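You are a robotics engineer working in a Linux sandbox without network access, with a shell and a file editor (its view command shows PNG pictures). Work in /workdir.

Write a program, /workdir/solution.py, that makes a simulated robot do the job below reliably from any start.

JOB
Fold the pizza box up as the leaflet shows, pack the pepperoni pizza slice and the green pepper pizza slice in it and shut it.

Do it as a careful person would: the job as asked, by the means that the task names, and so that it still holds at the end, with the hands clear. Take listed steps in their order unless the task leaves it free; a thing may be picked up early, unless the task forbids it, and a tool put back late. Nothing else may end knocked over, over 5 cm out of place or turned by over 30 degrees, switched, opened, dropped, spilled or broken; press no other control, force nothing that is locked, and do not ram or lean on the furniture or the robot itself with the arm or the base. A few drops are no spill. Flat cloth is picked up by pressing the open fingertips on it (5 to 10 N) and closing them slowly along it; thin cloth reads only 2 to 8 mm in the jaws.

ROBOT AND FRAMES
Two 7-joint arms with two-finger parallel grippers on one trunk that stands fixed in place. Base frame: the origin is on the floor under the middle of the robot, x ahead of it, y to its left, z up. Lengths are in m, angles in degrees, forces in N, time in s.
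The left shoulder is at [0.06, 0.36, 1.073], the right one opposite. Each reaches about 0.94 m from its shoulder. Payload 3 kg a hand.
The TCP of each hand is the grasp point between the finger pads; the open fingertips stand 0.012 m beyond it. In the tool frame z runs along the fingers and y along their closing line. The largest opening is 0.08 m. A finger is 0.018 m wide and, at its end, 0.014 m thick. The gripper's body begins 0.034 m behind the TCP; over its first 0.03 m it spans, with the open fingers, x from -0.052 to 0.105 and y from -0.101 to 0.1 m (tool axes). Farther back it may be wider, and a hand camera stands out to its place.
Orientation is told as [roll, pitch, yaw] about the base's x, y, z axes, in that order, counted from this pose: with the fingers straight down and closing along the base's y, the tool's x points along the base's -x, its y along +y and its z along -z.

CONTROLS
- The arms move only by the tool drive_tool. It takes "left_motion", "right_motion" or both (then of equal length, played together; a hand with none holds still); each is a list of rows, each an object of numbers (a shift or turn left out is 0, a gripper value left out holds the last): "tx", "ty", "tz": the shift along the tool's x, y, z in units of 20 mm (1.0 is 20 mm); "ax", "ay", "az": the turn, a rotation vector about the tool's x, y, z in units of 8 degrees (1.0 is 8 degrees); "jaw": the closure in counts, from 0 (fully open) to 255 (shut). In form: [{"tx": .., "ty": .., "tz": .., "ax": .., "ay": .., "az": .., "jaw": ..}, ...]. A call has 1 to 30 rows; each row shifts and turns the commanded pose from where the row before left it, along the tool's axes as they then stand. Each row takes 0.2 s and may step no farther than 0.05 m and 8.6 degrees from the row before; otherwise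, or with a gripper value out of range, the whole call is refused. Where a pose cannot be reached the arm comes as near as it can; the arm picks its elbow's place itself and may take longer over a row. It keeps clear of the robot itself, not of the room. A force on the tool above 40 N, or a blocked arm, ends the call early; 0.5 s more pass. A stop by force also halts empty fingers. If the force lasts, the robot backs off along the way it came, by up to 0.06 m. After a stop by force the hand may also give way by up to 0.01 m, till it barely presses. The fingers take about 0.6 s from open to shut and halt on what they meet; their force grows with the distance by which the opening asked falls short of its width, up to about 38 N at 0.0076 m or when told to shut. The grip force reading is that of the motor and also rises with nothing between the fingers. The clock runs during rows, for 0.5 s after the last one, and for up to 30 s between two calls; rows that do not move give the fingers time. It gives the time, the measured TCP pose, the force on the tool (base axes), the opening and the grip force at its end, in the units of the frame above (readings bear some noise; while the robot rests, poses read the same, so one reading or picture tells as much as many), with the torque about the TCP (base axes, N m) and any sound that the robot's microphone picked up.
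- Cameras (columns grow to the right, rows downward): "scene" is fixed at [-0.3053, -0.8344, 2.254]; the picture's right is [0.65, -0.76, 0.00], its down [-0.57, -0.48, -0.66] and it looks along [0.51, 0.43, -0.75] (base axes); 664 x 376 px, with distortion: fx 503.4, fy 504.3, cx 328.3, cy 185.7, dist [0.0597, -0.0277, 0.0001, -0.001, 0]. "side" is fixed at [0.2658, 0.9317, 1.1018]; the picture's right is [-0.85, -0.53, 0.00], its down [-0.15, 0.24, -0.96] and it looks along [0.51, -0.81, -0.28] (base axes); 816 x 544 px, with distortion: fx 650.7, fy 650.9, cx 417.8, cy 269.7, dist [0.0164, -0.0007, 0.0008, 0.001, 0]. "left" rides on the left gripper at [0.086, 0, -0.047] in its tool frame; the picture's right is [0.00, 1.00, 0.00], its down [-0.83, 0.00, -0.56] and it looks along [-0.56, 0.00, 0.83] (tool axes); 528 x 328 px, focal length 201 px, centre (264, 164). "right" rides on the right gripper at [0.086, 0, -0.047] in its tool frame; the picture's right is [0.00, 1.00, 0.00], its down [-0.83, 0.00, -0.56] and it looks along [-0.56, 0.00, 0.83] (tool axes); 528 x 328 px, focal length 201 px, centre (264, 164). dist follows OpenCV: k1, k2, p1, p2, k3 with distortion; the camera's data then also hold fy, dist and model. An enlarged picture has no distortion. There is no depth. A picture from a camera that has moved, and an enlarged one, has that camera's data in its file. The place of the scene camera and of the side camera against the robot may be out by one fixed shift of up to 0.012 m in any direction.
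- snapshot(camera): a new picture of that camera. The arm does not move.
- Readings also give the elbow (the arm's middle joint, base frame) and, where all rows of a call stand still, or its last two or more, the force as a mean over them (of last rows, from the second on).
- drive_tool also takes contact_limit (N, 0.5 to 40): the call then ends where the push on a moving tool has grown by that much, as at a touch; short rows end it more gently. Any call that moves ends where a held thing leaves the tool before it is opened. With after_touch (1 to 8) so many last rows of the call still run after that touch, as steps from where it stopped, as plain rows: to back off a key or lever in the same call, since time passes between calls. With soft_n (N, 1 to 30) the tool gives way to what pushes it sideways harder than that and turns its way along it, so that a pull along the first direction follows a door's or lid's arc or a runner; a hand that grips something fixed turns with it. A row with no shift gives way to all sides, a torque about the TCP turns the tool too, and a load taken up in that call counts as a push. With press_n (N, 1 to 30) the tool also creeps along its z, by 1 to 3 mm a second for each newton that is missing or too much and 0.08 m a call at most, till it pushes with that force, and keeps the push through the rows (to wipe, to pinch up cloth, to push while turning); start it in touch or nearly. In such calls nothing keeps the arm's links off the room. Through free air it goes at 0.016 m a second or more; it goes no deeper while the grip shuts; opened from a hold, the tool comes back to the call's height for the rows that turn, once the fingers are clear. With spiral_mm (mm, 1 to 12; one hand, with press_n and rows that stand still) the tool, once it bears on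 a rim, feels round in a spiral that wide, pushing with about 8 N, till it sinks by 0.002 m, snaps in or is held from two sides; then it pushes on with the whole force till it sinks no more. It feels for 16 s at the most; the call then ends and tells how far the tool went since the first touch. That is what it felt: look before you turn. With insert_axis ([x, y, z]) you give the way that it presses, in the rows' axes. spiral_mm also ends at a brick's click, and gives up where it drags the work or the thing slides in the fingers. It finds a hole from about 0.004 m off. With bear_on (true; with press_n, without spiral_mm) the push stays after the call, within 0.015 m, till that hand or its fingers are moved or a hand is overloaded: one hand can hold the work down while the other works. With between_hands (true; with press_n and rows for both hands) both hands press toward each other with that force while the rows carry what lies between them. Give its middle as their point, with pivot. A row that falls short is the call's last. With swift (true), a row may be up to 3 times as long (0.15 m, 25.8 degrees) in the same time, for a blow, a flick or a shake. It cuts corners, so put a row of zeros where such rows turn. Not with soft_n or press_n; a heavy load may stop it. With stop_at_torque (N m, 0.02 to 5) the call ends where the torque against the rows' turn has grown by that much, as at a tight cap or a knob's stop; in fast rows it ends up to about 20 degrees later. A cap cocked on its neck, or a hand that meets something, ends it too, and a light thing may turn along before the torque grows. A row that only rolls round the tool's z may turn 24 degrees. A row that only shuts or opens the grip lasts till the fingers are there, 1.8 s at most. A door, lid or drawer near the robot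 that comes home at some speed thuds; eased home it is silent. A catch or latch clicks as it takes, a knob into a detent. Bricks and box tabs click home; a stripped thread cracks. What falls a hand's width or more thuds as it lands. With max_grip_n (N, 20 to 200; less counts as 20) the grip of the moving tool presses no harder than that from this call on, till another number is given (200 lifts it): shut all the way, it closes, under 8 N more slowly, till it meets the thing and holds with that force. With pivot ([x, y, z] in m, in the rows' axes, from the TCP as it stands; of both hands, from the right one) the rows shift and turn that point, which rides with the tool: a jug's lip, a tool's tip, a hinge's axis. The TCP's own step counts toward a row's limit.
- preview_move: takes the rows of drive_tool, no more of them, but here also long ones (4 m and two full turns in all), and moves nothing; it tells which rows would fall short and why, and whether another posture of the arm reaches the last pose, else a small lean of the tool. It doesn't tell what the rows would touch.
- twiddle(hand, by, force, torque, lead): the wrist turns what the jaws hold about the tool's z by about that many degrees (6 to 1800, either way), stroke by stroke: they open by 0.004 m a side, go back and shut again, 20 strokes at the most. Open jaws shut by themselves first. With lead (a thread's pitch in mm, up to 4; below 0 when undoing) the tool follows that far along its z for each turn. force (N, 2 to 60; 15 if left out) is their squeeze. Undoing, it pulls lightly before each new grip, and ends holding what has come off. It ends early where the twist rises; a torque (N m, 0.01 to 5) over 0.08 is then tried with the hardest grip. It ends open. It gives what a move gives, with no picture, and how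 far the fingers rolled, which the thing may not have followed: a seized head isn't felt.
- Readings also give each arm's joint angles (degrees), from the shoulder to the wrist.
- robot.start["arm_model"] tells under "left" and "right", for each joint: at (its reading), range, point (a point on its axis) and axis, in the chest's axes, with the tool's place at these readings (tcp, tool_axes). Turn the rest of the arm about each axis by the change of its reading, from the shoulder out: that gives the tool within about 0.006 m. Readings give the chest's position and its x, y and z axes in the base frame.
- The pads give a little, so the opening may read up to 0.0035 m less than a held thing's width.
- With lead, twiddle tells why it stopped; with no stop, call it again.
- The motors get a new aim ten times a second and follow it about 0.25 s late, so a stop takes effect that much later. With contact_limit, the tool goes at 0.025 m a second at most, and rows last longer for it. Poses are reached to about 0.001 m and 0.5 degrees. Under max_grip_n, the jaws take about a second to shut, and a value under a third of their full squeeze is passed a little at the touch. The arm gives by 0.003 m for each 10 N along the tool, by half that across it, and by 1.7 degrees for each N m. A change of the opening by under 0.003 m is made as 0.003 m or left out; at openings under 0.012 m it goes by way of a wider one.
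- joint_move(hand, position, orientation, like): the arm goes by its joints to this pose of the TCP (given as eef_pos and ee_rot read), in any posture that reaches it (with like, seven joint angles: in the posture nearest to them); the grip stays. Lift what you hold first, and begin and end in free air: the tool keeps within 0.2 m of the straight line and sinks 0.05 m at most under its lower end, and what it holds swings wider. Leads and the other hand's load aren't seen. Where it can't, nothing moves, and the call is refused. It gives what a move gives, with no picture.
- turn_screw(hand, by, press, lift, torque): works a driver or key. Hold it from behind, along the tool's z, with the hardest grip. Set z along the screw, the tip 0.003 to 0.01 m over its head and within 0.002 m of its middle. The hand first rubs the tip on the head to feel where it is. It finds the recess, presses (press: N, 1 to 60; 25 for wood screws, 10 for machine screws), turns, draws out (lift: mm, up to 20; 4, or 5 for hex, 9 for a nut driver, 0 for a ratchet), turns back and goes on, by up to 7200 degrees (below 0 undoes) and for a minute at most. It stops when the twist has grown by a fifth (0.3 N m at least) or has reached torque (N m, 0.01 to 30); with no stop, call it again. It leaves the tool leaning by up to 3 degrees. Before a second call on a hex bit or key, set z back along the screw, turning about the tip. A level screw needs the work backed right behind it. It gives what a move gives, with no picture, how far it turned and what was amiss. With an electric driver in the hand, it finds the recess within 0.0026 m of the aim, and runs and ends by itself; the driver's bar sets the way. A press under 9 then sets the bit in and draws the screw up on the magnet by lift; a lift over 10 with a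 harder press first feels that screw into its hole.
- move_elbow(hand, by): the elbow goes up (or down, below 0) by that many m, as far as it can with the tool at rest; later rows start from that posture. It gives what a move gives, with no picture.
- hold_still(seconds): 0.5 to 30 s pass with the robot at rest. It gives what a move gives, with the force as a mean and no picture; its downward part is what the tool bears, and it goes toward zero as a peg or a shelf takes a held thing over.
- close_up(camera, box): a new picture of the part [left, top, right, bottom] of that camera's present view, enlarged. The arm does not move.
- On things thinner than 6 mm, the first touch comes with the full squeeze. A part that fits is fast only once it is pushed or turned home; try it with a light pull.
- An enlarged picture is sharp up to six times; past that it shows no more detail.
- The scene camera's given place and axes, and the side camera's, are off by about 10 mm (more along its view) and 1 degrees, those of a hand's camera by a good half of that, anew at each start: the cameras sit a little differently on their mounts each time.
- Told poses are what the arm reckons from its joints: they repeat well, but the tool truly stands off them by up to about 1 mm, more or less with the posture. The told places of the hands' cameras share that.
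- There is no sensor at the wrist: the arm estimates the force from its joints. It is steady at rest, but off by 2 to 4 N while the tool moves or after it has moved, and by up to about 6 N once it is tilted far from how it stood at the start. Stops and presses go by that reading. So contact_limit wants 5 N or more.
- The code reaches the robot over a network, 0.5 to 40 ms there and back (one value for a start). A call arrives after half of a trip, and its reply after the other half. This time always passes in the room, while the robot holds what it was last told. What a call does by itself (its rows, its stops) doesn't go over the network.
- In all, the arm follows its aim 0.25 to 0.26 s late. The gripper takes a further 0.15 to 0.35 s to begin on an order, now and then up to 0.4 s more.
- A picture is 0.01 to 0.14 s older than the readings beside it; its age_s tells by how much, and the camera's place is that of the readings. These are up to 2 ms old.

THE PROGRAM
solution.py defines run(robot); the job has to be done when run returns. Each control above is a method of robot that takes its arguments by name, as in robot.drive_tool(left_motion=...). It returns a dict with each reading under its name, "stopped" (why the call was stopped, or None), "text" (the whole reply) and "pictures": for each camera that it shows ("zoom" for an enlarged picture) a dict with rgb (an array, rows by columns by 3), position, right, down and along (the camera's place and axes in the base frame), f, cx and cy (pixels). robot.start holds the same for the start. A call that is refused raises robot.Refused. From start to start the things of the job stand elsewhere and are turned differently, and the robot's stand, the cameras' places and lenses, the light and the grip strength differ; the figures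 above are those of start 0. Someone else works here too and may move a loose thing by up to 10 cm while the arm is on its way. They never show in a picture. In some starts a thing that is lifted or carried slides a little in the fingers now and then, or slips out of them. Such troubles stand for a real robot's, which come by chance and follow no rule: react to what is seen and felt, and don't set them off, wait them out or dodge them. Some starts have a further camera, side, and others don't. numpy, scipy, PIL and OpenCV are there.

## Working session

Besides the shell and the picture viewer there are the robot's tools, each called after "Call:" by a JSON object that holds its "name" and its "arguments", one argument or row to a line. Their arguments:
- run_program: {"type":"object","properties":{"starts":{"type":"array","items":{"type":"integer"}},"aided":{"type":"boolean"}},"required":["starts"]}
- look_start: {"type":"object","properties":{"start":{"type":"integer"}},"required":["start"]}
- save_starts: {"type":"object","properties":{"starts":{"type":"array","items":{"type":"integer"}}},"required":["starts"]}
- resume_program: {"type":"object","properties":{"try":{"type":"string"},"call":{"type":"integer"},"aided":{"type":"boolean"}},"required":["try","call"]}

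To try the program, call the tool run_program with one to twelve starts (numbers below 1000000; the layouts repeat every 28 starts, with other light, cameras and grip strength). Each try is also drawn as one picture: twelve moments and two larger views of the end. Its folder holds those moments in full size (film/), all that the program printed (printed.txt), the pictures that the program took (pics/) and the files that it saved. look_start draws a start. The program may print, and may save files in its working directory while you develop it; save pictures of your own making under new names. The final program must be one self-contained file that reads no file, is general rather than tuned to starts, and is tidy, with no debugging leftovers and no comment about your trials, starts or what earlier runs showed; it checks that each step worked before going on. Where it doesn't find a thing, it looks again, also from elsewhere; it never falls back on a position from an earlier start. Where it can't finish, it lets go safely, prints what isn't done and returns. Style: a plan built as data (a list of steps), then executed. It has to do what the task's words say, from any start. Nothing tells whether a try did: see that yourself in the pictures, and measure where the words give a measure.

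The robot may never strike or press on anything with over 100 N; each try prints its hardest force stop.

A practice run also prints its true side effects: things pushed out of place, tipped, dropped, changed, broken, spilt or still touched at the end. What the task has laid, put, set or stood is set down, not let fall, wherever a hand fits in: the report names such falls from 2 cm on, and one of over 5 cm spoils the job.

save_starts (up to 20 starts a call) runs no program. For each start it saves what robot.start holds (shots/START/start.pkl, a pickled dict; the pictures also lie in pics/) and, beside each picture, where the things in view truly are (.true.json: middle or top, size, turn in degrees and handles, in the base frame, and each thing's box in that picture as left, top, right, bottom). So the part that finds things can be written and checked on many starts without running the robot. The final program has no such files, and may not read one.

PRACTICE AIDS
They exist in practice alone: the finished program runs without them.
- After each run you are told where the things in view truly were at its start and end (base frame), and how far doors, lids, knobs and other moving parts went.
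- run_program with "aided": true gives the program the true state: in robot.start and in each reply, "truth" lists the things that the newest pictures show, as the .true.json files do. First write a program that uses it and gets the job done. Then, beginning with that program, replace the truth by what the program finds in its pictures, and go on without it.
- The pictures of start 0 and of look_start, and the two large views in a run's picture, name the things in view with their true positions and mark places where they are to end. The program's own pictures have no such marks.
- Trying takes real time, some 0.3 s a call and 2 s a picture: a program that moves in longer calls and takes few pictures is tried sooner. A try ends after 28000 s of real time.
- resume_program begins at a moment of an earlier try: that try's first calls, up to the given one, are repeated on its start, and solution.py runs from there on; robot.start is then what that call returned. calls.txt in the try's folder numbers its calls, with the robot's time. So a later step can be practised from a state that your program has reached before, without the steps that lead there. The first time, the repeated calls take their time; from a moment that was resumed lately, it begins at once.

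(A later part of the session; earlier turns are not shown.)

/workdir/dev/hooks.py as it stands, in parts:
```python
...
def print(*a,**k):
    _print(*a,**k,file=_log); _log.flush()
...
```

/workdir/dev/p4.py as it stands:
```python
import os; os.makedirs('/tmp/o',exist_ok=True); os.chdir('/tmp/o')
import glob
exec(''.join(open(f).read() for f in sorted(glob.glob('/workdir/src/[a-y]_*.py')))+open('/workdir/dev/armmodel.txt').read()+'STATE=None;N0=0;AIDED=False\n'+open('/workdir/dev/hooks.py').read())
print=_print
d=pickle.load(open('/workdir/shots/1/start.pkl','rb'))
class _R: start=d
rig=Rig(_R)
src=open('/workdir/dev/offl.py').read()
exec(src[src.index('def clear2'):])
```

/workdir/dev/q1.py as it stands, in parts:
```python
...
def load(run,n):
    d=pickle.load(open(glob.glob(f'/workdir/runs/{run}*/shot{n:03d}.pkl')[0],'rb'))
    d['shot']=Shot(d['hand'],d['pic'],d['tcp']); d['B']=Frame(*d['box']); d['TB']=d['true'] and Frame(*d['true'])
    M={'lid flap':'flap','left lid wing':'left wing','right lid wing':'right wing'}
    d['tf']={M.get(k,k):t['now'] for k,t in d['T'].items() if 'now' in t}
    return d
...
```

Call:
{"name": "run_program", "arguments": {
  "starts": [3000,3001,3002,3003,3004,3005,3006,3007,3008,3009],
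  "aided": true
}}

```text
start 3000: the program ran to its end; ended at 120 s after 61 calls; force stops 0; side effects: none; picture: runs/114_start3000/film.png
truly, at the start (base frame, m): pizza box middle [0.681, 0.253, 0.741], turned 29.0 degrees; pepperoni pizza slice middle [0.693, -0.055, 0.761], turned -88.0 degrees; pizza box inside top [0.68, 0.255, 0.743], turned 29.0 degrees; green pepper pizza slice middle [0.853, -0.057, 0.761], turned -93.0 degrees; pizza box left lid wing middle [0.472, 0.41, 0.741], turned to 0.0 degrees (shut 90.0, open 0.0); pizza box left back ear middle [0.522, 0.301, 0.741], turned to 0.0 degrees (shut 90.0, open 0.0); pizza box lid middle [0.565, 0.459, 0.741], turned to 0.0 degrees (shut 90.0, open 0.0); pizza box back wall middle [0.622, 0.358, 0.741], turned to -0.0 degrees (shut 90.0, open 0.0); pizza box lid flap middle [0.511, 0.556, 0.741], turned to 0.0 degrees (shut 90.0, open 0.0); pizza box left side middle [0.58, 0.196, 0.741], turned to 0.0 degrees (shut 90.0, open 0.0); pizza box left front ear middle [0.64, 0.09, 0.741], turned to -0.0 degrees (shut 90.0, open 0.0); serving board middle [0.773, -0.056, 0.746], turned -91.0 degrees; pizza box right lid wing middle [0.656, 0.514, 0.741], turned to 0.0 degrees (shut 90.0, open 0.0); pizza box right back ear middle [0.723, 0.414, 0.741], turned to 0.0 degrees (shut 90.0, open 0.0)
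truly, at the end (base frame, m): pizza box middle [0.681, 0.253, 0.741], turned 29.0 degrees; pepperoni pizza slice middle [0.693, -0.055, 0.761], turned -88.0 degrees; pizza box inside top [0.68, 0.255, 0.743], turned 29.0 degrees; green pepper pizza slice middle [0.853, -0.057, 0.761], turned -93.0 degrees; serving board middle [0.773, -0.056, 0.746], turned -91.0 degrees; pizza box left front ear middle [0.64, 0.09, 0.741], turned to -0.0 degrees (shut 90.0, open 0.0); pizza box inner wall middle [0.767, 0.1, 0.741], turned to 0.0 degrees (shut 90.0, open 0.0); pizza box wall top middle [0.754, 0.124, 0.741], turned to -0.0 degrees (shut 90.0, open 0.0); pizza box front wall middle [0.74, 0.148, 0.741], turned to -0.0 degrees (shut 90.0, open 0.0); pizza box left side middle [0.58, 0.196, 0.741], turned to 0.0 degrees (shut 90.0, open 0.0); pizza box right front ear middle [0.842, 0.203, 0.741], turned to -0.0 degrees (shut 90.0, open 0.0); pizza box left lid wing middle [0.472, 0.41, 0.741], turned to 0.0 degrees (shut 90.0, open 0.0); pizza box lid flap middle [0.511, 0.556, 0.741], turned to 0.0 degrees (shut 90.0, open 0.0); pizza box right side middle [0.782, 0.31, 0.741], turned to 0.0 degrees (shut 90.0, open 0.0); pizza box lid middle [0.565, 0.459, 0.741], turned to 0.0 degrees (shut 90.0, open 0.0); pizza box left back ear middle [0.522, 0.301, 0.741], turned to 0.0 degrees (shut 90.0, open 0.0)
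truly, parts that move: pizza box left lid wing turns from 90 (shut) to 0 (open) degrees: 0 at the start, 0 to 0 on the way, 0 at the end; pizza box left back ear turns from 90 (shut) to 0 (open) degrees: 0 at the start, 0 to 0 on the way, 0 at the end; pizza box lid turns from 90 (shut) to 0 (open) degrees: 0 at the start, 0 to 0 on the way, 0 at the end; pizza box back wall turns from 90 (shut) to 0 (open) degrees: -0 at the start, -0 to -0 on the way, -0 at the end; pizza box lid flap turns from 90 (shut) to 0 (open) degrees: 0 at the start, 0 to 0 on the way, 0 at the end; pizza box left side turns from 90 (shut) to 0 (open) degrees: 0 at the start, 0 to 0 on the way, 0 at the end; pizza box left front ear turns from 90 (shut) to 0 (open) degrees: -0 at the start, -0 to -0 on the way, -0 at the end; pizza box right lid wing turns from 90 (shut) to 0 (open) degrees: 0 at the start, 0 to 0 on the way, 0 at the end

start 3001: the program ran to its end; ended at 141 s after 74 calls; force stops 0; side effects: none; picture: runs/114_start3001/film.png
truly, at the start (base frame, m): pizza box middle [0.66, 0.253, 0.741], turned -19.0 degrees; pepperoni pizza slice middle [0.703, -0.233, 0.761], turned -13.0 degrees; pizza box inside top [0.661, 0.254, 0.743], turned -19.0 degrees; green pepper pizza slice middle [0.747, -0.079, 0.761], turned -18.0 degrees; serving board middle [0.725, -0.156, 0.746], turned -16.0 degrees; pizza box left side middle [0.551, 0.291, 0.741], turned to 0.0 degrees (shut 90.0, open 0.0); pizza box left back ear middle [0.591, 0.404, 0.741], turned to 0.0 degrees (shut 90.0, open 0.0); pizza box back wall middle [0.7, 0.367, 0.741], turned to -0.0 degrees (shut 90.0, open 0.0); pizza box left front ear middle [0.511, 0.175, 0.741],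 turned to -0.0 degrees (shut 90.0, open 0.0); pizza box front wall middle [0.62, 0.139, 0.741], turned to -0.0 degrees (shut 90.0, open 0.0); pizza box wall top middle [0.611, 0.113, 0.741], turned to -0.0 degrees (shut 90.0, open 0.0); pizza box right side middle [0.769, 0.214, 0.741], turned to 0.0 degrees (shut 90.0, open 0.0); pizza box inner wall middle [0.602, 0.087, 0.741], turned to 0.0 degrees (shut 90.0, open 0.0); pizza box right back ear middle [0.809, 0.328, 0.741], turned to 0.0 degrees (shut 90.0, open 0.0); pizza box right front ear middle [0.729, 0.099, 0.741], turned to -0.0 degrees (shut 90.0, open 0.0); pizza box left lid wing middle [0.64, 0.514, 0.741], turned to 0.0 degrees (shut 90.0, open 0.0)
truly, at the end (base frame, m): pizza box middle [0.66, 0.253, 0.741], turned -19.0 degrees; pepperoni pizza slice middle [0.704, -0.234, 0.761], turned -13.0 degrees; pizza box inside top [0.661, 0.254, 0.743], turned -19.0 degrees; green pepper pizza slice middle [0.747, -0.079, 0.761], turned -18.0 degrees; serving board middle [0.725, -0.156, 0.746], turned -16.0 degrees; pizza box right front ear middle [0.729, 0.099, 0.741], turned to -0.0 degrees (shut 90.0, open 0.0); pizza box inner wall middle [0.602, 0.087, 0.741], turned to 0.0 degrees (shut 90.0, open 0.0); pizza box wall top middle [0.611, 0.113, 0.741], turned to -0.0 degrees (shut 90.0, open 0.0); pizza box front wall middle [0.62, 0.139, 0.741], turned to -0.0 degrees (shut 90.0, open 0.0); pizza box left back ear middle [0.591, 0.404, 0.741], turned to 0.0 degrees (shut 90.0, open 0.0); pizza box left lid wing middle [0.64, 0.514, 0.741], turned to 0.0 degrees (shut 90.0, open 0.0); pizza box left side middle [0.551, 0.291, 0.741], turned to 0.0 degrees (shut 90.0, open 0.0)
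truly, parts that move: pizza box left side turns from 90 (shut) to 0 (open) degrees: 0 at the start, 0 to 0 on the way, 0 at the end; pizza box left back ear turns from 90 (shut) to 0 (open) degrees: 0 at the start, 0 to 0 on the way, 0 at the end; pizza box back wall turns from 90 (shut) to 0 (open) degrees: -0 at the start, -0 to -0 on the way, -0 at the end; pizza box left front ear turns from 90 (shut) to 0 (open) degrees: -0 at the start, -0 to -0 on the way, -0 at the end; pizza box front wall turns from 90 (shut) to 0 (open) degrees: -0 at the start, -0 to -0 on the way, -0 at the end; pizza box wall top turns from 90 (shut) to 0 (open) degrees: -0 at the start, -0 to -0 on the way, -0 at the end; pizza box right side turns from 90 (shut) to 0 (open) degrees: 0 at the start, 0 to 0 on the way, 0 at the end; pizza box inner wall turns from 90 (shut) to 0 (open) degrees: 0 at the start, 0 to 0 on the way, 0 at the end

start 3002: the program ran to its end; ended at 116 s after 59 calls; force stops 0; side effects: none; picture: runs/114_start3002/film.png
truly, at the start (base frame, m): pizza box middle [0.69, 0.12, 0.741], turned 36.0 degrees; pepperoni pizza slice middle [0.704, -0.26, 0.761], turned -46.0 degrees; pizza box inside top [0.689, 0.121, 0.743], turned 36.0 degrees; green pepper pizza slice middle [0.825, -0.155, 0.761], turned -51.0 degrees; pizza box left back ear middle [0.526, 0.149, 0.741], turned to 0.0 degrees (shut 90.0, open 0.0); pizza box left lid wing middle [0.464, 0.251, 0.741], turned to 0.0 degrees (shut 90.0, open 0.0); pizza box back wall middle [0.619, 0.217, 0.741], turned to -0.0 degrees (shut 90.0, open 0.0); pizza box left side middle [0.597, 0.051, 0.741], turned to 0.0 degrees (shut 90.0, open 0.0); pizza box lid middle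 [0.551, 0.31, 0.741], turned to -0.0 degrees (shut 90.0, open 0.0); pizza box left front ear middle [0.669, -0.047, 0.741], turned to -0.0 degrees (shut 90.0, open 0.0); serving board middle [0.764, -0.208, 0.746], turned -49.0 degrees; pizza box lid flap middle [0.486, 0.4, 0.741], turned to 0.0 degrees (shut 90.0, open 0.0); pizza box right back ear middle [0.713, 0.285, 0.741], turned to 0.0 degrees (shut 90.0, open 0.0); pizza box right lid wing middle [0.635, 0.375, 0.741], turned to 0.0 degrees (shut 90.0, open 0.0); pizza box right side middle [0.784, 0.188, 0.741], turned to 0.0 degrees (shut 90.0, open 0.0); pizza box front wall middle [0.762, 0.022, 0.741], turned to -0.0 degrees (shut 90.0, open 0.0)
truly, at the end (base frame, m): pizza box middle [0.69, 0.12, 0.741], turned 36.0 degrees; pepperoni pizza slice middle [0.704, -0.259, 0.761], turned -46.0 degrees; pizza box inside top [0.689, 0.121, 0.743], turned 36.0 degrees; green pepper pizza slice middle [0.825, -0.155, 0.761], turned -51.0 degrees; serving board middle [0.764, -0.208, 0.746], turned -49.0 degrees; pizza box left front ear middle [0.669, -0.047, 0.741], turned to -0.0 degrees (shut 90.0, open 0.0); pizza box inner wall middle [0.794, -0.022, 0.741], turned to 0.0 degrees (shut 90.0, open 0.0); pizza box wall top middle [0.778, 0.0, 0.741], turned to -0.0 degrees (shut 90.0, open 0.0); pizza box front wall middle [0.762, 0.022, 0.741], turned to -0.0 degrees (shut 90.0, open 0.0); pizza box left side middle [0.597, 0.051, 0.741], turned to 0.0 degrees (shut 90.0, open 0.0); pizza box lid flap middle [0.486, 0.4, 0.741], turned to 0.0 degrees (shut 90.0, open 0.0); pizza box right front ear middle [0.856, 0.089, 0.741], turned to -0.0 degrees (shut 90.0, open 0.0); pizza box lid middle [0.551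, 0.31, 0.741], turned to -0.0 degrees (shut 90.0, open 0.0); pizza box left lid wing middle [0.464, 0.251, 0.741], turned to 0.0 degrees (shut 90.0, open 0.0); pizza box right lid wing middle [0.635, 0.375, 0.741], turned to 0.0 degrees (shut 90.0, open 0.0)
truly, parts that move: pizza box left back ear turns from 90 (shut) to 0 (open) degrees: 0 at the start, 0 to 0 on the way, 0 at the end; pizza box left lid wing turns from 90 (shut) to 0 (open) degrees: 0 at the start, 0 to 0 on the way, 0 at the end; pizza box back wall turns from 90 (shut) to 0 (open) degrees: -0 at the start, -0 to -0 on the way, -0 at the end; pizza box left side turns from 90 (shut) to 0 (open) degrees: 0 at the start, 0 to 0 on the way, 0 at the end; pizza box lid turns from 90 (shut) to 0 (open) degrees: -0 at the start, -0 to -0 on the way, -0 at the end; pizza box left front ear turns from 90 (shut) to 0 (open) degrees: -0 at the start, -0 to -0 on the way, -0 at the end; pizza box lid flap turns from 90 (shut) to 0 (open) degrees: 0 at the start, 0 to 0 on the way, 0 at the end; pizza box right back ear turns from 90 (shut) to 0 (open) degrees: 0 at the start, 0 to 0 on the way, 0 at the end

start 3003: the program ran to its end; ended at 128 s after 67 calls; force stops 0; side effects: none; picture: runs/114_start3003/film.png
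truly, at the start (base frame, m): pizza box middle [0.629, 0.203, 0.741], turned 28.0 degrees; pepperoni pizza slice middle [0.847, -0.062, 0.761], turned 142.0 degrees; pizza box inside top [0.628, 0.204, 0.743], turned 28.0 degrees; green pepper pizza slice middle [0.743, -0.183, 0.761], turned 137.0 degrees; pizza box left back ear middle [0.471, 0.254, 0.741], turned to 0.0 degrees (shut 90.0, open 0.0); pizza box back wall middle [0.572, 0.309, 0.741], turned to -0.0 degrees (shut 90.0, open 0.0); pizza box left side middle [0.527, 0.148, 0.741], turned to 0.0 degrees (shut 90.0, open 0.0); pizza box left lid wing middle [0.423, 0.364, 0.741], turned to 0.0 degrees (shut 90.0, open 0.0); pizza box lid middle [0.517, 0.411, 0.741], turned to 0.0 degrees (shut 90.0, open 0.0); pizza box right back ear middle [0.674, 0.363, 0.741], turned to 0.0 degrees (shut 90.0, open 0.0); pizza box right side middle [0.731, 0.258, 0.741], turned to 0.0 degrees (shut 90.0, open 0.0); pizza box right lid wing middle [0.609, 0.464, 0.741], turned to 0.0 degrees (shut 90.0, open 0.0); pizza box left front ear middle [0.586, 0.04, 0.741], turned to -0.0 degrees (shut 90.0, open 0.0); pizza box front wall middle [0.686, 0.096, 0.741], turned to -0.0 degrees (shut 90.0, open 0.0); pizza box lid flap middle [0.465, 0.509, 0.741], turned to 0.0 degrees (shut 90.0, open 0.0); pizza box wall top middle [0.699, 0.072, 0.741], turned to -0.0 degrees (shut 90.0, open 0.0)
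truly, at the end (base frame, m): pizza box middle [0.629, 0.203, 0.741], turned 28.0 degrees; pepperoni pizza slice middle [0.847, -0.062, 0.761], turned 142.0 degrees; pizza box inside top [0.628, 0.204, 0.743], turned 28.0 degrees; green pepper pizza slice middle [0.742, -0.183, 0.761], turned 137.0 degrees; serving board middle [0.795, -0.123, 0.746], turned 139.0 degrees; pizza box inner wall middle [0.712, 0.049, 0.741], turned to -0.0 degrees (shut 90.0, open 0.0); pizza box wall top middle [0.699, 0.072, 0.741], turned to -0.0 degrees (shut 90.0, open 0.0); pizza box left front ear middle [0.586, 0.04, 0.741], turned to -0.0 degrees (shut 90.0, open 0.0); pizza box front wall middle [0.686, 0.096, 0.741], turned to -0.0 degrees (shut 90.0, open 0.0); pizza box right front ear middle [0.789, 0.15, 0.741], turned to -0.0 degrees (shut 90.0, open 0.0); pizza box lid flap middle [0.465, 0.509, 0.741], turned to 0.0 degrees (shut 90.0, open 0.0); pizza box left lid wing middle [0.423, 0.364, 0.741], turned to 0.0 degrees (shut 90.0, open 0.0); pizza box lid middle [0.517, 0.411, 0.741], turned to 0.0 degrees (shut 90.0, open 0.0); pizza box left side middle [0.527, 0.148, 0.741], turned to 0.0 degrees (shut 90.0, open 0.0); pizza box right lid wing middle [0.609, 0.464, 0.741], turned to 0.0 degrees (shut 90.0, open 0.0); pizza box left back ear middle [0.471, 0.254, 0.741], turned to 0.0 degrees (shut 90.0, open 0.0)
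truly, parts that move: pizza box left back ear turns from 90 (shut) to 0 (open) degrees: 0 at the start, 0 to 0 on the way, 0 at the end; pizza box back wall turns from 90 (shut) to 0 (open) degrees: -0 at the start, -0 to -0 on the way, -0 at the end; pizza box left side turns from 90 (shut) to 0 (open) degrees: 0 at the start, 0 to 0 on the way, 0 at the end; pizza box left lid wing turns from 90 (shut) to 0 (open) degrees: 0 at the start, 0 to 0 on the way, 0 at the end; pizza box lid turns from 90 (shut) to 0 (open) degrees: 0 at the start, 0 to 0 on the way, 0 at the end; pizza box right back ear turns from 90 (shut) to 0 (open) degrees: 0 at the start, 0 to 0 on the way, 0 at the end; pizza box right side turns from 90 (shut) to 0 (open) degrees: 0 at the start, 0 to 0 on the way, 0 at the end; pizza box right lid wing turns from 90 (shut) to 0 (open) degrees: 0 at the start, 0 to 0 on the way, 0 at the end

start 3004: the program ran to its end; ended at 120 s after 60 calls; force stops 0; side effects: none; picture: runs/114_start3004/film.png
truly, at the start (base frame, m): pizza box middle [0.691, 0.179, 0.741], turned -9.0 degrees; pepperoni pizza slice middle [0.84, -0.3, 0.761], turned 88.0 degrees; pizza box inside top [0.691, 0.18, 0.743], turned -9.0 degrees; green pepper pizza slice middle [0.681, -0.286, 0.761], turned 83.0 degrees; pizza box left side middle [0.577, 0.197, 0.741], turned to 0.0 degrees (shut 90.0, open 0.0); pizza box front wall middle [0.671, 0.059, 0.741], turned to -0.0 degrees (shut 90.0, open 0.0); pizza box left front ear middle [0.557, 0.077, 0.741], turned to -0.0 degrees (shut 90.0, open 0.0); pizza box back wall middle [0.711, 0.298, 0.741], turned to -0.0 degrees (shut 90.0, open 0.0); pizza box left back ear middle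 [0.597, 0.316, 0.741], turned to 0.0 degrees (shut 90.0, open 0.0); pizza box wall top middle [0.667, 0.032, 0.741], turned to -0.0 degrees (shut 90.0, open 0.0); pizza box right side middle [0.805, 0.16, 0.741], turned to 0.0 degrees (shut 90.0, open 0.0); pizza box inner wall middle [0.662, 0.006, 0.741], turned to 0.0 degrees (shut 90.0, open 0.0); pizza box right front ear middle [0.785, 0.039, 0.741], turned to -0.0 degrees (shut 90.0, open 0.0); pizza box right back ear middle [0.825, 0.278, 0.741], turned to 0.0 degrees (shut 90.0, open 0.0); pizza box lid middle [0.73, 0.412, 0.741], turned to 0.0 degrees (shut 90.0, open 0.0); pizza box left lid wing middle [0.626, 0.432, 0.741], turned to 0.0 degrees (shut 90.0, open 0.0)
truly, at the end (base frame, m): pizza box middle [0.691, 0.179, 0.741], turned -9.0 degrees; pepperoni pizza slice middle [0.84, -0.3, 0.761], turned 88.0 degrees; pizza box inside top [0.691, 0.18, 0.743], turned -9.0 degrees; green pepper pizza slice middle [0.681, -0.286, 0.761], turned 83.0 degrees; serving board middle [0.76, -0.293, 0.746], turned 85.0 degrees; pizza box inner wall middle [0.662, 0.006, 0.741], turned to 0.0 degrees (shut 90.0, open 0.0); pizza box wall top middle [0.667, 0.032, 0.741], turned to -0.0 degrees (shut 90.0, open 0.0); pizza box right front ear middle [0.785, 0.039, 0.741], turned to -0.0 degrees (shut 90.0, open 0.0); pizza box front wall middle [0.671, 0.059, 0.741], turned to -0.0 degrees (shut 90.0, open 0.0); pizza box left front ear middle [0.557, 0.077, 0.741], turned to -0.0 degrees (shut 90.0, open 0.0); pizza box left lid wing middle [0.626, 0.432, 0.741], turned to 0.0 degrees (shut 90.0, open 0.0); pizza box left back ear middle [0.597, 0.316, 0.741], turned to 0.0 degrees (shut 90.0, open 0.0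)
truly, parts that move: pizza box left side turns from 90 (shut) to 0 (open) degrees: 0 at the start, 0 to 0 on the way, 0 at the end; pizza box front wall turns from 90 (shut) to 0 (open) degrees: -0 at the start, -0 to -0 on the way, -0 at the end; pizza box left front ear turns from 90 (shut) to 0 (open) degrees: -0 at the start, -0 to -0 on the way, -0 at the end; pizza box back wall turns from 90 (shut) to 0 (open) degrees: -0 at the start, -0 to -0 on the way, -0 at the end; pizza box left back ear turns from 90 (shut) to 0 (open) degrees: 0 at the start, 0 to 0 on the way, 0 at the end; pizza box wall top turns from 90 (shut) to 0 (open) degrees: -0 at the start, -0 to -0 on the way, -0 at the end; pizza box right side turns from 90 (shut) to 0 (open) degrees: 0 at the start, 0 to 0 on the way, 0 at the end; pizza box inner wall turns from 90 (shut) to 0 (open) degrees: 0 at the start, 0 to 0 on the way, 0 at the end

start 3005: the program ran to its end; ended at 119 s after 60 calls; force stops 0; side effects: none; picture: runs/114_start3005/film.png
truly, at the start (base frame, m): pizza box middle [0.651, 0.179, 0.741], turned -22.0 degrees; pepperoni pizza slice middle [0.733, -0.26, 0.761], turned 46.0 degrees; pizza box inside top [0.652, 0.181, 0.743], turned -22.0 degrees; green pepper pizza slice middle [0.624, -0.143, 0.761], turned 41.0 degrees; pizza box left side middle [0.544, 0.223, 0.741], turned to 0.0 degrees (shut 90.0, open 0.0); pizza box left front ear middle [0.498, 0.11, 0.741], turned to -0.0 degrees (shut 90.0, open 0.0); pizza box left back ear middle [0.589, 0.334, 0.741], turned to 0.0 degrees (shut 90.0, open 0.0); pizza box front wall middle [0.606, 0.068, 0.741], turned to -0.0 degrees (shut 90.0, open 0.0); pizza box wall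 top middle [0.595, 0.042, 0.741], turned to -0.0 degrees (shut 90.0, open 0.0); serving board middle [0.678, -0.201, 0.746], turned 43.0 degrees; pizza box back wall middle [0.697, 0.291, 0.741], turned to -0.0 degrees (shut 90.0, open 0.0); pizza box inner wall middle [0.585, 0.017, 0.741], turned to 0.0 degrees (shut 90.0, open 0.0); pizza box right side middle [0.758, 0.136, 0.741], turned to 0.0 degrees (shut 90.0, open 0.0); pizza box right front ear middle [0.712, 0.023, 0.741], turned to -0.0 degrees (shut 90.0, open 0.0); pizza box left lid wing middle [0.643, 0.441, 0.741], turned to 0.0 degrees (shut 90.0, open 0.0); pizza box right back ear middle [0.803, 0.247, 0.741], turned to 0.0 degrees (shut 90.0, open 0.0)
truly, at the end (base frame, m): pizza box middle [0.651, 0.179, 0.741], turned -22.0 degrees; pepperoni pizza slice middle [0.733, -0.26, 0.761], turned 46.0 degrees; pizza box inside top [0.652, 0.181, 0.743], turned -22.0 degrees; green pepper pizza slice middle [0.625, -0.143, 0.761], turned 41.0 degrees; serving board middle [0.678, -0.201, 0.746], turned 43.0 degrees; pizza box inner wall middle [0.585, 0.017, 0.741], turned to 0.0 degrees (shut 90.0, open 0.0); pizza box wall top middle [0.595, 0.042, 0.741], turned to -0.0 degrees (shut 90.0, open 0.0); pizza box right front ear middle [0.712, 0.023, 0.741], turned to -0.0 degrees (shut 90.0, open 0.0); pizza box front wall middle [0.606, 0.068, 0.741], turned to -0.0 degrees (shut 90.0, open 0.0); pizza box left front ear middle [0.498, 0.11, 0.741], turned to -0.0 degrees (shut 90.0, open 0.0); pizza box right side middle [0.758, 0.136, 0.741], turned to 0.0 degrees (shut 90.0, open 0.0); pizza box left side middle [0.544, 0.223, 0.741], turned to 0.0 degrees (shut 90.0, open 0.0); pizza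 box right back ear middle [0.803, 0.247, 0.741], turned to 0.0 degrees (shut 90.0, open 0.0); pizza box left lid wing middle [0.643, 0.441, 0.741], turned to 0.0 degrees (shut 90.0, open 0.0); pizza box left back ear middle [0.589, 0.334, 0.741], turned to 0.0 degrees (shut 90.0, open 0.0); pizza box back wall middle [0.697, 0.291, 0.741], turned to -0.0 degrees (shut 90.0, open 0.0)
truly, parts that move: pizza box left side turns from 90 (shut) to 0 (open) degrees: 0 at the start, 0 to 0 on the way, 0 at the end; pizza box left front ear turns from 90 (shut) to 0 (open) degrees: -0 at the start, -0 to -0 on the way, -0 at the end; pizza box left back ear turns from 90 (shut) to 0 (open) degrees: 0 at the start, 0 to 0 on the way, 0 at the end; pizza box front wall turns from 90 (shut) to 0 (open) degrees: -0 at the start, -0 to -0 on the way, -0 at the end; pizza box wall top turns from 90 (shut) to 0 (open) degrees: -0 at the start, -0 to -0 on the way, -0 at the end; pizza box back wall turns from 90 (shut) to 0 (open) degrees: -0 at the start, -0 to -0 on the way, -0 at the end; pizza box inner wall turns from 90 (shut) to 0 (open) degrees: 0 at the start, 0 to 0 on the way, 0 at the end; pizza box right side turns from 90 (shut) to 0 (open) degrees: 0 at the start, 0 to 0 on the way, 0 at the end

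start 3006: the program ran to its end; ended at 126 s after 62 calls; force stops 0; side effects: pepperoni pizza slice was let fall 4 cm into its place; picture: runs/114_start3006/film.png
truly, at the start (base frame, m): pizza box middle [0.714, 0.093, 0.741], turned 0.0 degrees; pepperoni pizza slice middle [0.701, -0.193, 0.761], turned -93.0 degrees; pizza box inside top [0.714, 0.095, 0.743], turned 0.0 degrees; green pepper pizza slice middle [0.86, -0.209, 0.761], turned -98.0 degrees; pizza box left back ear middle [0.597, 0.213, 0.741], turned to 0.0 degrees (shut 90.0, open 0.0); pizza box left lid wing middle [0.606, 0.332, 0.741], turned to 0.0 degrees (shut 90.0, open 0.0); pizza box back wall middle [0.713, 0.214, 0.741], turned to -0.0 degrees (shut 90.0, open 0.0); pizza box lid middle [0.712, 0.33, 0.741], turned to 0.0 degrees (shut 90.0, open 0.0); pizza box left side middle [0.598, 0.092, 0.741], turned to 0.0 degrees (shut 90.0, open 0.0); serving board middle [0.78, -0.201, 0.746], turned -96.0 degrees; pizza box lid flap middle [0.711, 0.441, 0.741], turned to 0.0 degrees (shut 90.0, open 0.0); pizza box right back ear middle [0.828, 0.215, 0.741], turned to 0.0 degrees (shut 90.0, open 0.0); pizza box right lid wing middle [0.817, 0.334, 0.741], turned to 0.0 degrees (shut 90.0, open 0.0); pizza box inner wall middle [0.715, -0.082, 0.741], turned to 0.0 degrees (shut 90.0, open 0.0); pizza box wall top middle [0.715, -0.055, 0.741], turned to -0.0 degrees (shut 90.0, open 0.0); pizza box left front ear middle [0.599, -0.03, 0.741], turned to -0.0 degrees (shut 90.0, open 0.0)
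truly, at the end (base frame, m): pizza box middle [0.714, 0.093, 0.741], turned 0.0 degrees; pepperoni pizza slice middle [0.701, -0.192, 0.761], turned -93.0 degrees; pizza box inside top [0.714, 0.095, 0.743], turned 0.0 degrees; green pepper pizza slice middle [0.86, -0.209, 0.761], turned -98.0 degrees; serving board middle [0.78, -0.201, 0.746], turned -96.0 degrees; pizza box inner wall middle [0.715, -0.082, 0.741], turned to 0.0 degrees (shut 90.0, open 0.0); pizza box wall top middle [0.715, -0.055, 0.741], turned to -0.0 degrees (shut 90.0, open 0.0); pizza box front wall middle [0.715, -0.027, 0.741], turned to -0.0 degrees (shut 90.0, open 0.0); pizza box left front ear middle [0.599, -0.03, 0.741], turned to -0.0 degrees (shut 90.0, open 0.0); pizza box right front ear middle [0.83, -0.028, 0.741], turned to -0.0 degrees (shut 90.0, open 0.0); pizza box left side middle [0.598, 0.092, 0.741], turned to 0.0 degrees (shut 90.0, open 0.0); pizza box right side middle [0.829, 0.094, 0.741], turned to 0.0 degrees (shut 90.0, open 0.0); box leaflet middle [0.99, 0.109, 0.873], turned -92.0 degrees; pizza box back wall middle [0.713, 0.214, 0.741], turned to -0.0 degrees (shut 90.0, open 0.0); pizza box left back ear middle [0.597, 0.213, 0.741], turned to 0.0 degrees (shut 90.0, open 0.0); pizza box right back ear middle [0.828, 0.215, 0.741], turned to 0.0 degrees (shut 90.0, open 0.0)
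truly, parts that move: pizza box left back ear turns from 90 (shut) to 0 (open) degrees: 0 at the start, 0 to 0 on the way, 0 at the end; pizza box left lid wing turns from 90 (shut) to 0 (open) degrees: 0 at the start, 0 to 0 on the way, 0 at the end; pizza box back wall turns from 90 (shut) to 0 (open) degrees: -0 at the start, -0 to -0 on the way, -0 at the end; pizza box lid turns from 90 (shut) to 0 (open) degrees: 0 at the start, 0 to 0 on the way, 0 at the end; pizza box left side turns from 90 (shut) to 0 (open) degrees: 0 at the start, 0 to 0 on the way, 0 at the end; pizza box lid flap turns from 90 (shut) to 0 (open) degrees: 0 at the start, 0 to 0 on the way, 0 at the end; pizza box right back ear turns from 90 (shut) to 0 (open) degrees: 0 at the start, 0 to 0 on the way, 0 at the end; pizza box right lid wing turns from 90 (shut) to 0 (open) degrees: 0 at the start, 0 to 0 on the way, 0 at the end

start 3007: the program ran to its end; ended at 120 s after 60 calls; force stops 0; side effects: none; picture: runs/114_start3007/film.png
truly, at the start (base frame, m): pizza box middle [0.692, 0.393, 0.741], turned 8.0 degrees; pepperoni pizza slice middle [0.841, -0.092, 0.761], turned 151.0 degrees; pizza box inside top [0.692, 0.395, 0.743], turned 8.0 degrees; green pepper pizza slice middle [0.756, -0.227, 0.761], turned 146.0 degrees; pizza box left side middle [0.578, 0.377, 0.741], turned to 0.0 degrees (shut 90.0, open 0.0); pizza box left front ear middle [0.595, 0.256, 0.741], turned to -0.0 degrees (shut 90.0, open 0.0); pizza box left back ear middle [0.561, 0.496, 0.741], turned to 0.0 degrees (shut 90.0, open 0.0); pizza box front wall middle [0.709, 0.273, 0.741], turned to -0.0 degrees (shut 90.0, open 0.0); pizza box wall top middle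 [0.713, 0.246, 0.741], turned to -0.0 degrees (shut 90.0, open 0.0)
truly, at the end (base frame, m): pizza box middle [0.692, 0.393, 0.741], turned 8.0 degrees; pepperoni pizza slice middle [0.841, -0.092, 0.761], turned 151.0 degrees; pizza box inside top [0.692, 0.395, 0.743], turned 8.0 degrees; green pepper pizza slice middle [0.755, -0.227, 0.761], turned 146.0 degrees; serving board middle [0.799, -0.159, 0.746], turned 148.0 degrees; pizza box left back ear middle [0.561, 0.496, 0.741], turned to 0.0 degrees (shut 90.0, open 0.0); pizza box left lid wing middle [0.554, 0.615, 0.741], turned to 0.0 degrees (shut 90.0, open 0.0); pizza box left side middle [0.578, 0.377, 0.741], turned to 0.0 degrees (shut 90.0, open 0.0)
truly, parts that move: pizza box left side turns from 90 (shut) to 0 (open) degrees: 0 at the start, 0 to 0 on the way, 0 at the end; pizza box left front ear turns from 90 (shut) to 0 (open) degrees: -0 at the start, -0 to -0 on the way, -0 at the end; pizza box left back ear turns from 90 (shut) to 0 (open) degrees: 0 at the start, 0 to 0 on the way, 0 at the end; pizza box front wall turns from 90 (shut) to 0 (open) degrees: -0 at the start, -0 to -0 on the way, -0 at the end; pizza box wall top turns from 90 (shut) to 0 (open) degrees: -0 at the start, -0 to -0 on the way, -0 at the end; pizza box inner wall turns from 90 (shut) to 0 (open) degrees: 0 at the start, 0 to 0 on the way, 0 at the end; pizza box left lid wing turns from 90 (shut) to 0 (open) degrees: 0 at the start, 0 to 0 on the way, 0 at the end

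start 3008: the program ran to its end; ended at 125 s after 66 calls; force stops 0; side effects: none; picture: runs/114_start3008/film.png
truly, at the start (base frame, m): pizza box middle [0.723, 0.166, 0.741], turned -1.0 degrees; pepperoni pizza slice middle [0.71, -0.19, 0.761], turned 144.0 degrees; pizza box inside top [0.723, 0.168, 0.743], turned -1.0 degrees; green pepper pizza slice middle [0.609, -0.314, 0.761], turned 139.0 degrees; serving board middle [0.659, -0.252, 0.746], turned 141.0 degrees; pizza box left side middle [0.607, 0.168, 0.741], turned to 0.0 degrees (shut 90.0, open 0.0); pizza box left back ear middle [0.609, 0.288, 0.741], turned to 0.0 degrees (shut 90.0, open 0.0); pizza box left front ear middle [0.605, 0.046, 0.741], turned to -0.0 degrees (shut 90.0, open 0.0); pizza box inner wall middle [0.72, -0.009, 0.741], turned to 0.0 degrees (shut 90.0, open 0.0); pizza box wall top middle [0.72, 0.018, 0.741], turned to -0.0 degrees (shut 90.0, open 0.0); pizza box back wall middle [0.725, 0.287, 0.741], turned to -0.0 degrees (shut 90.0, open 0.0); pizza box front wall middle [0.721, 0.045, 0.741], turned to -0.0 degrees (shut 90.0, open 0.0); pizza box left lid wing middle [0.621, 0.407, 0.741], turned to 0.0 degrees (shut 90.0, open 0.0); pizza box lid middle [0.727, 0.402, 0.741], turned to 0.0 degrees (shut 90.0, open 0.0); pizza box right front ear middle [0.836, 0.042, 0.741], turned to -0.0 degrees (shut 90.0, open 0.0); pizza box right side middle [0.838, 0.164, 0.741], turned to 0.0 degrees (shut 90.0, open 0.0)
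truly, at the end (base frame, m): pizza box middle [0.723, 0.166, 0.741], turned -1.0 degrees; pepperoni pizza slice middle [0.71, -0.19, 0.761], turned 144.0 degrees; pizza box inside top [0.723, 0.168, 0.743], turned -1.0 degrees; green pepper pizza slice middle [0.609, -0.314, 0.761], turned 139.0 degrees; serving board middle [0.659, -0.252, 0.746], turned 141.0 degrees; pizza box inner wall middle [0.72, -0.009, 0.741], turned to 0.0 degrees (shut 90.0, open 0.0); pizza box wall top middle [0.72, 0.018, 0.741], turned to -0.0 degrees (shut 90.0, open 0.0); pizza box left front ear middle [0.605, 0.046, 0.741], turned to -0.0 degrees (shut 90.0, open 0.0); pizza box front wall middle [0.721, 0.045, 0.741], turned to -0.0 degrees (shut 90.0, open 0.0); pizza box right front ear middle [0.836, 0.042, 0.741], turned to -0.0 degrees (shut 90.0, open 0.0); pizza box left lid wing middle [0.621, 0.407, 0.741], turned to 0.0 degrees (shut 90.0, open 0.0)
truly, parts that move: pizza box left side turns from 90 (shut) to 0 (open) degrees: 0 at the start, 0 to 0 on the way, 0 at the end; pizza box left back ear turns from 90 (shut) to 0 (open) degrees: 0 at the start, 0 to 0 on the way, 0 at the end; pizza box left front ear turns from 90 (shut) to 0 (open) degrees: -0 at the start, -0 to -0 on the way, -0 at the end; pizza box inner wall turns from 90 (shut) to 0 (open) degrees: 0 at the start, 0 to 0 on the way, 0 at the end; pizza box wall top turns from 90 (shut) to 0 (open) degrees: -0 at the start, -0 to -0 on the way, -0 at the end; pizza box back wall turns from 90 (shut) to 0 (open) degrees: -0 at the start, -0 to -0 on the way, -0 at the end; pizza box front wall turns from 90 (shut) to 0 (open) degrees: -0 at the start, -0 to -0 on the way, -0 at the end; pizza box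 left lid wing turns from 90 (shut) to 0 (open) degrees: 0 at the start, 0 to 0 on the way, 0 at the end

start 3009: the program ran to its end; ended at 126 s after 64 calls; force stops 0; side effects: none; picture: runs/114_start3009/film.png
truly, at the start (base frame, m): pizza box middle [0.649, 0.226, 0.741], turned 24.0 degrees; pepperoni pizza slice middle [0.865, -0.125, 0.761], turned 123.0 degrees; pizza box inside top [0.649, 0.228, 0.743], turned 24.0 degrees; green pepper pizza slice middle [0.726, -0.205, 0.761], turned 118.0 degrees; pizza box back wall middle [0.6, 0.336, 0.741], turned to -0.0 degrees (shut 90.0, open 0.0); pizza box lid middle [0.553, 0.442, 0.741], turned to 0.0 degrees (shut 90.0, open 0.0); pizza box left back ear middle [0.495, 0.289, 0.741], turned to 0.0 degrees (shut 90.0, open 0.0); pizza box right back ear middle [0.706, 0.383, 0.741], turned to 0.0 degrees (shut 90.0, open 0.0); pizza box left lid wing middle [0.455, 0.402, 0.741], turned to 0.0 degrees (shut 90.0, open 0.0); pizza box right lid wing middle [0.649, 0.488, 0.741], turned to 0.0 degrees (shut 90.0, open 0.0); pizza box left side middle [0.544, 0.179, 0.741], turned to 0.0 degrees (shut 90.0, open 0.0); pizza box right side middle [0.755, 0.273, 0.741], turned to 0.0 degrees (shut 90.0, open 0.0); pizza box lid flap middle [0.508, 0.543, 0.741], turned to 0.0 degrees (shut 90.0, open 0.0); pizza box front wall middle [0.698, 0.116, 0.741], turned to -0.0 degrees (shut 90.0, open 0.0); serving board middle [0.795, -0.165, 0.746], turned 120.0 degrees; pizza box left front ear middle [0.593, 0.067, 0.741], turned to -0.0 degrees (shut 90.0, open 0.0)
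truly, at the end (base frame, m): pizza box middle [0.649, 0.226, 0.741], turned 24.0 degrees; pepperoni pizza slice middle [0.865, -0.125, 0.761], turned 123.0 degrees; pizza box inside top [0.649, 0.228, 0.743], turned 24.0 degrees; green pepper pizza slice middle [0.725, -0.205, 0.761], turned 118.0 degrees; serving board middle [0.795, -0.165, 0.746], turned 120.0 degrees; pizza box inner wall middle [0.72, 0.066, 0.741], turned to 0.0 degrees (shut 90.0, open 0.0); pizza box wall top middle [0.709, 0.091, 0.741], turned to -0.0 degrees (shut 90.0, open 0.0); pizza box left front ear middle [0.593, 0.067, 0.741], turned to -0.0 degrees (shut 90.0, open 0.0); pizza box front wall middle [0.698, 0.116, 0.741], turned to -0.0 degrees (shut 90.0, open 0.0); pizza box left lid wing middle [0.455, 0.402, 0.741], turned to 0.0 degrees (shut 90.0, open 0.0); pizza box lid flap middle [0.508, 0.543, 0.741], turned to 0.0 degrees (shut 90.0, open 0.0); pizza box right front ear middle [0.805, 0.161, 0.741], turned to -0.0 degrees (shut 90.0, open 0.0); pizza box lid middle [0.553, 0.442, 0.741], turned to 0.0 degrees (shut 90.0, open 0.0); pizza box left back ear middle [0.495, 0.289, 0.741], turned to 0.0 degrees (shut 90.0, open 0.0); pizza box left side middle [0.544, 0.179, 0.741], turned to 0.0 degrees (shut 90.0, open 0.0); pizza box right lid wing middle [0.649, 0.488, 0.741], turned to 0.0 degrees (shut 90.0, open 0.0)
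truly, parts that move: pizza box back wall turns from 90 (shut) to 0 (open) degrees: -0 at the start, -0 to -0 on the way, -0 at the end; pizza box lid turns from 90 (shut) to 0 (open) degrees: 0 at the start, 0 to 0 on the way, 0 at the end; pizza box left back ear turns from 90 (shut) to 0 (open) degrees: 0 at the start, 0 to 0 on the way, 0 at the end; pizza box right back ear turns from 90 (shut) to 0 (open) degrees: 0 at the start, 0 to 0 on the way, 0 at the end; pizza box left lid wing turns from 90 (shut) to 0 (open) degrees: 0 at the start, 0 to 0 on the way, 0 at the end; pizza box right lid wing turns from 90 (shut) to 0 (open) degrees: 0 at the start, 0 to 0 on the way, 0 at the end; pizza box left side turns from 90 (shut) to 0 (open) degrees: 0 at the start, 0 to 0 on the way, 0 at the end; pizza box right side turns from 90 (shut) to 0 (open) degrees: 0 at the start, 0 to 0 on the way, 0 at the end
```

```bash
cd /workdir; for d in runs/114_*; do echo "== $d"; grep -v "^STATE\|^TIMES" $d/log.txt | cut -c1-150; done
```

```text
== runs/114_start3000
53.0/0.7 | 53.7/2.4 sunk 2.3 tilt 0 calls 2 [0. 1.]
53.7/2.4 | 54.0/3.1 sunk 1.4 tilt 0 calls 2 [1. 0.]
53.2/1.0 | 54.0/3.5 sunk 0.1 tilt 0 calls 2 [0. 0.]
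53.5/1.6 | 54.0/3.7 sunk 0.9 tilt 1 calls 2 [0. 0.]
== runs/114_start3001
53.2/0.9 | 53.6/2.1 sunk 5.7 tilt 0 calls 2 [0. 0.]
51.8/2.5 | 52.2/3.7 sunk 2.4 tilt 0 calls 2 [0. 0.]
53.2/0.7 | 53.9/3.4 sunk 1.6 tilt 0 calls 2 [1. 0.]
53.9/2.7 | 53.9/3.4 sunk 0.2 tilt 0 calls 2 [ 0. -1.]
== runs/114_start3002
53.8/2.1 | 54.0/2.3 sunk 0.4 tilt 0 calls 2 [ 0. -1.]
54.0/1.9 | 54.0/1.6 sunk 0.2 tilt 0 calls 2 [ 0. -1.]
54.0/2.0 | 54.0/2.2 sunk 0.6 tilt 0 calls 2 [ 0. -1.]
54.0/1.8 | 54.0/2.1 sunk 2.7 tilt 0 calls 2 [0. 0.]
== runs/114_start3003
53.2/0.7 | 53.8/3.2 sunk 1.3 tilt 0 calls 2 [-1.  0.]
53.2/0.7 | 54.0/2.8 sunk 1.0 tilt 0 calls 2 [0. 0.]
53.6/2.3 | 53.8/3.7 sunk 1.6 tilt 0 calls 2 [0. 1.]
53.2/1.6 | 53.6/3.0 sunk 1.1 tilt 0 calls 2 [-1.  0.]
== runs/114_start3004
53.0/0.5 | 54.0/2.9 sunk 2.1 tilt 0 calls 2 [-1.  0.]
53.4/1.6 | 54.0/2.6 sunk 0.6 tilt 0 calls 2 [-1.  0.]
53.0/0.8 | 54.0/2.6 sunk 1.1 tilt 0 calls 2 [ 0. -1.]
53.8/1.9 | 53.9/2.9 sunk 1.3 tilt 0 calls 2 [ 0. -1.]
== runs/114_start3005
54.0/2.5 | 54.0/2.0 sunk -0.1 tilt 0 calls 2 [-1.  1.]
53.4/0.9 | 54.0/2.5 sunk 0.1 tilt 0 calls 2 [0. 0.]
53.9/2.6 | 54.0/2.7 sunk 0.1 tilt 0 calls 2 [1. 0.]
53.2/0.5 | 54.0/2.5 sunk 1.7 tilt 0 calls 2 [ 0. -1.]
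== runs/114_start3006
53.3/1.3 | 53.3/1.5 sunk 1.4 tilt 0 calls 2 [0. 0.]
53.6/1.9 | 54.1/3.1 sunk 0.4 tilt 0 calls 2 [0. 0.]
53.3/1.5 | 53.8/2.7 sunk 1.9 tilt 0 calls 2 [0. 1.]
53.8/1.5 | 53.8/0.0 sunk 66.1 tilt 0 calls 2 [0. 0.]
== runs/114_start3007
53.6/1.4 | 54.0/2.7 sunk 1.3 tilt 0 calls 2 [-1.  0.]
54.0/2.8 | 54.0/3.0 sunk 0.4 tilt 0 calls 2 [-1.  1.]
53.6/2.1 | 53.6/1.2 sunk 6.4 tilt 0 calls 2 [0. 1.]
52.0/2.8 | 51.8/2.3 sunk 2.1 tilt 0 calls 2 [-1.  0.]
== runs/114_start3008
53.4/1.8 | 54.1/2.9 sunk 0.4 tilt 0 calls 2 [ 1. -1.]
53.0/0.6 | 53.7/2.7 sunk 1.8 tilt 0 calls 2 [1. 0.]
53.4/1.4 | 54.1/2.5 sunk 0.8 tilt 0 calls 2 [ 1. -1.]
53.7/2.4 | 54.1/3.5 sunk 0.4 tilt 0 calls 2 [ 1. -1.]
== runs/114_start3009
53.0/0.5 | 53.8/3.1 sunk 1.4 tilt 0 calls 2 [ 0. -1.]
53.3/1.8 | 53.5/3.0 sunk 1.1 tilt 0 calls 2 [-1.  0.]
53.8/1.1 | 54.0/1.7 sunk 1.7 tilt 0 calls 2 [0. 0.]
53.0/1.0 | 53.5/3.1 sunk 1.5 tilt 0 calls 2 [-1. -1.]
```

```bash
cd /workdir; python3 - <<'EOF'
import pickle,glob
fs=sorted(glob.glob('runs/112_start1018/shot*.pkl'))
d=pickle.load(open(fs[-12],'rb'))
for k in d['T']:
    if 'slice' in k: print(d['T'][k])
EOF
ls runs/104_start1018/ | head -80 | tr '\n' ' '; cat dev/q5.py | head -40
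```

```text
{'name': 'pepperoni pizza slice', 'centre': [0.586, 0.094, 0.752], 'size': [0.054, 0.13, 0.018], 'yaw': -4.0, 'tilt': 0, 'foot_top_z': [0.743, 0.761], 'n': 424}
{'name': 'green pepper pizza slice', 'centre': [0.86, -0.208, 0.761], 'size': [0.054, 0.13, 0.018], 'yaw': -98.0, 'tilt': 0, 'foot_top_z': [0.752, 0.77], 'n': 424}
calls.txt film film.png log.txt pics printed.txt shot007.pkl shot008.pkl shot011.pkl shot013.pkl shot015.pkl shot017.pkl shot019.pkl shot021.pkl shot042.pkl shot066.pkl shot093.pkl shot096.pkl shot108.pkl shot111.pkl shot132.pkl shot156.pkl shot178.pkl shot180.pkl shot183.pkl shot185.pkl shot187.pkl shot189.pkl shot193.pkl shot205.pkl shot209.pkl shot217.pkl shot224.pkl shot235.pkl shot237.pkl shot245.pkl shot252.pkl shot263.pkl shot267.pkl shot309.pkl shot313.pkl shot327.pkl shot331.pkl shot350.pkl shot356.pkl shot368.pkl shot374.pkl shot394.pkl shot400.pkl shot420.pkl shot426.pkl shot430.pkl shot446.pkl shot447.pkl shot451.pkl shot455.pkl shot472.pkl shot476.pkl shot491.pkl shot492.pkl shot500.pkl shot504.pkl shot508.pkl shot524.pkl shot525.pkl solution.py state008.b64 state019.b64 state091.b64 state093.b64 state178.b64 state189.b64 state235.b64 state263.b64 state309.b64 state327.b64 state350.b64 state394.b64 state420.b64 state447.b64 exec(open('/workdir/dev/p4.py').read())
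def mkcell(f):
    global STATE
    STATE=open('/workdir/runs/'+f+'.b64').read()
    return Cell(_R)
```

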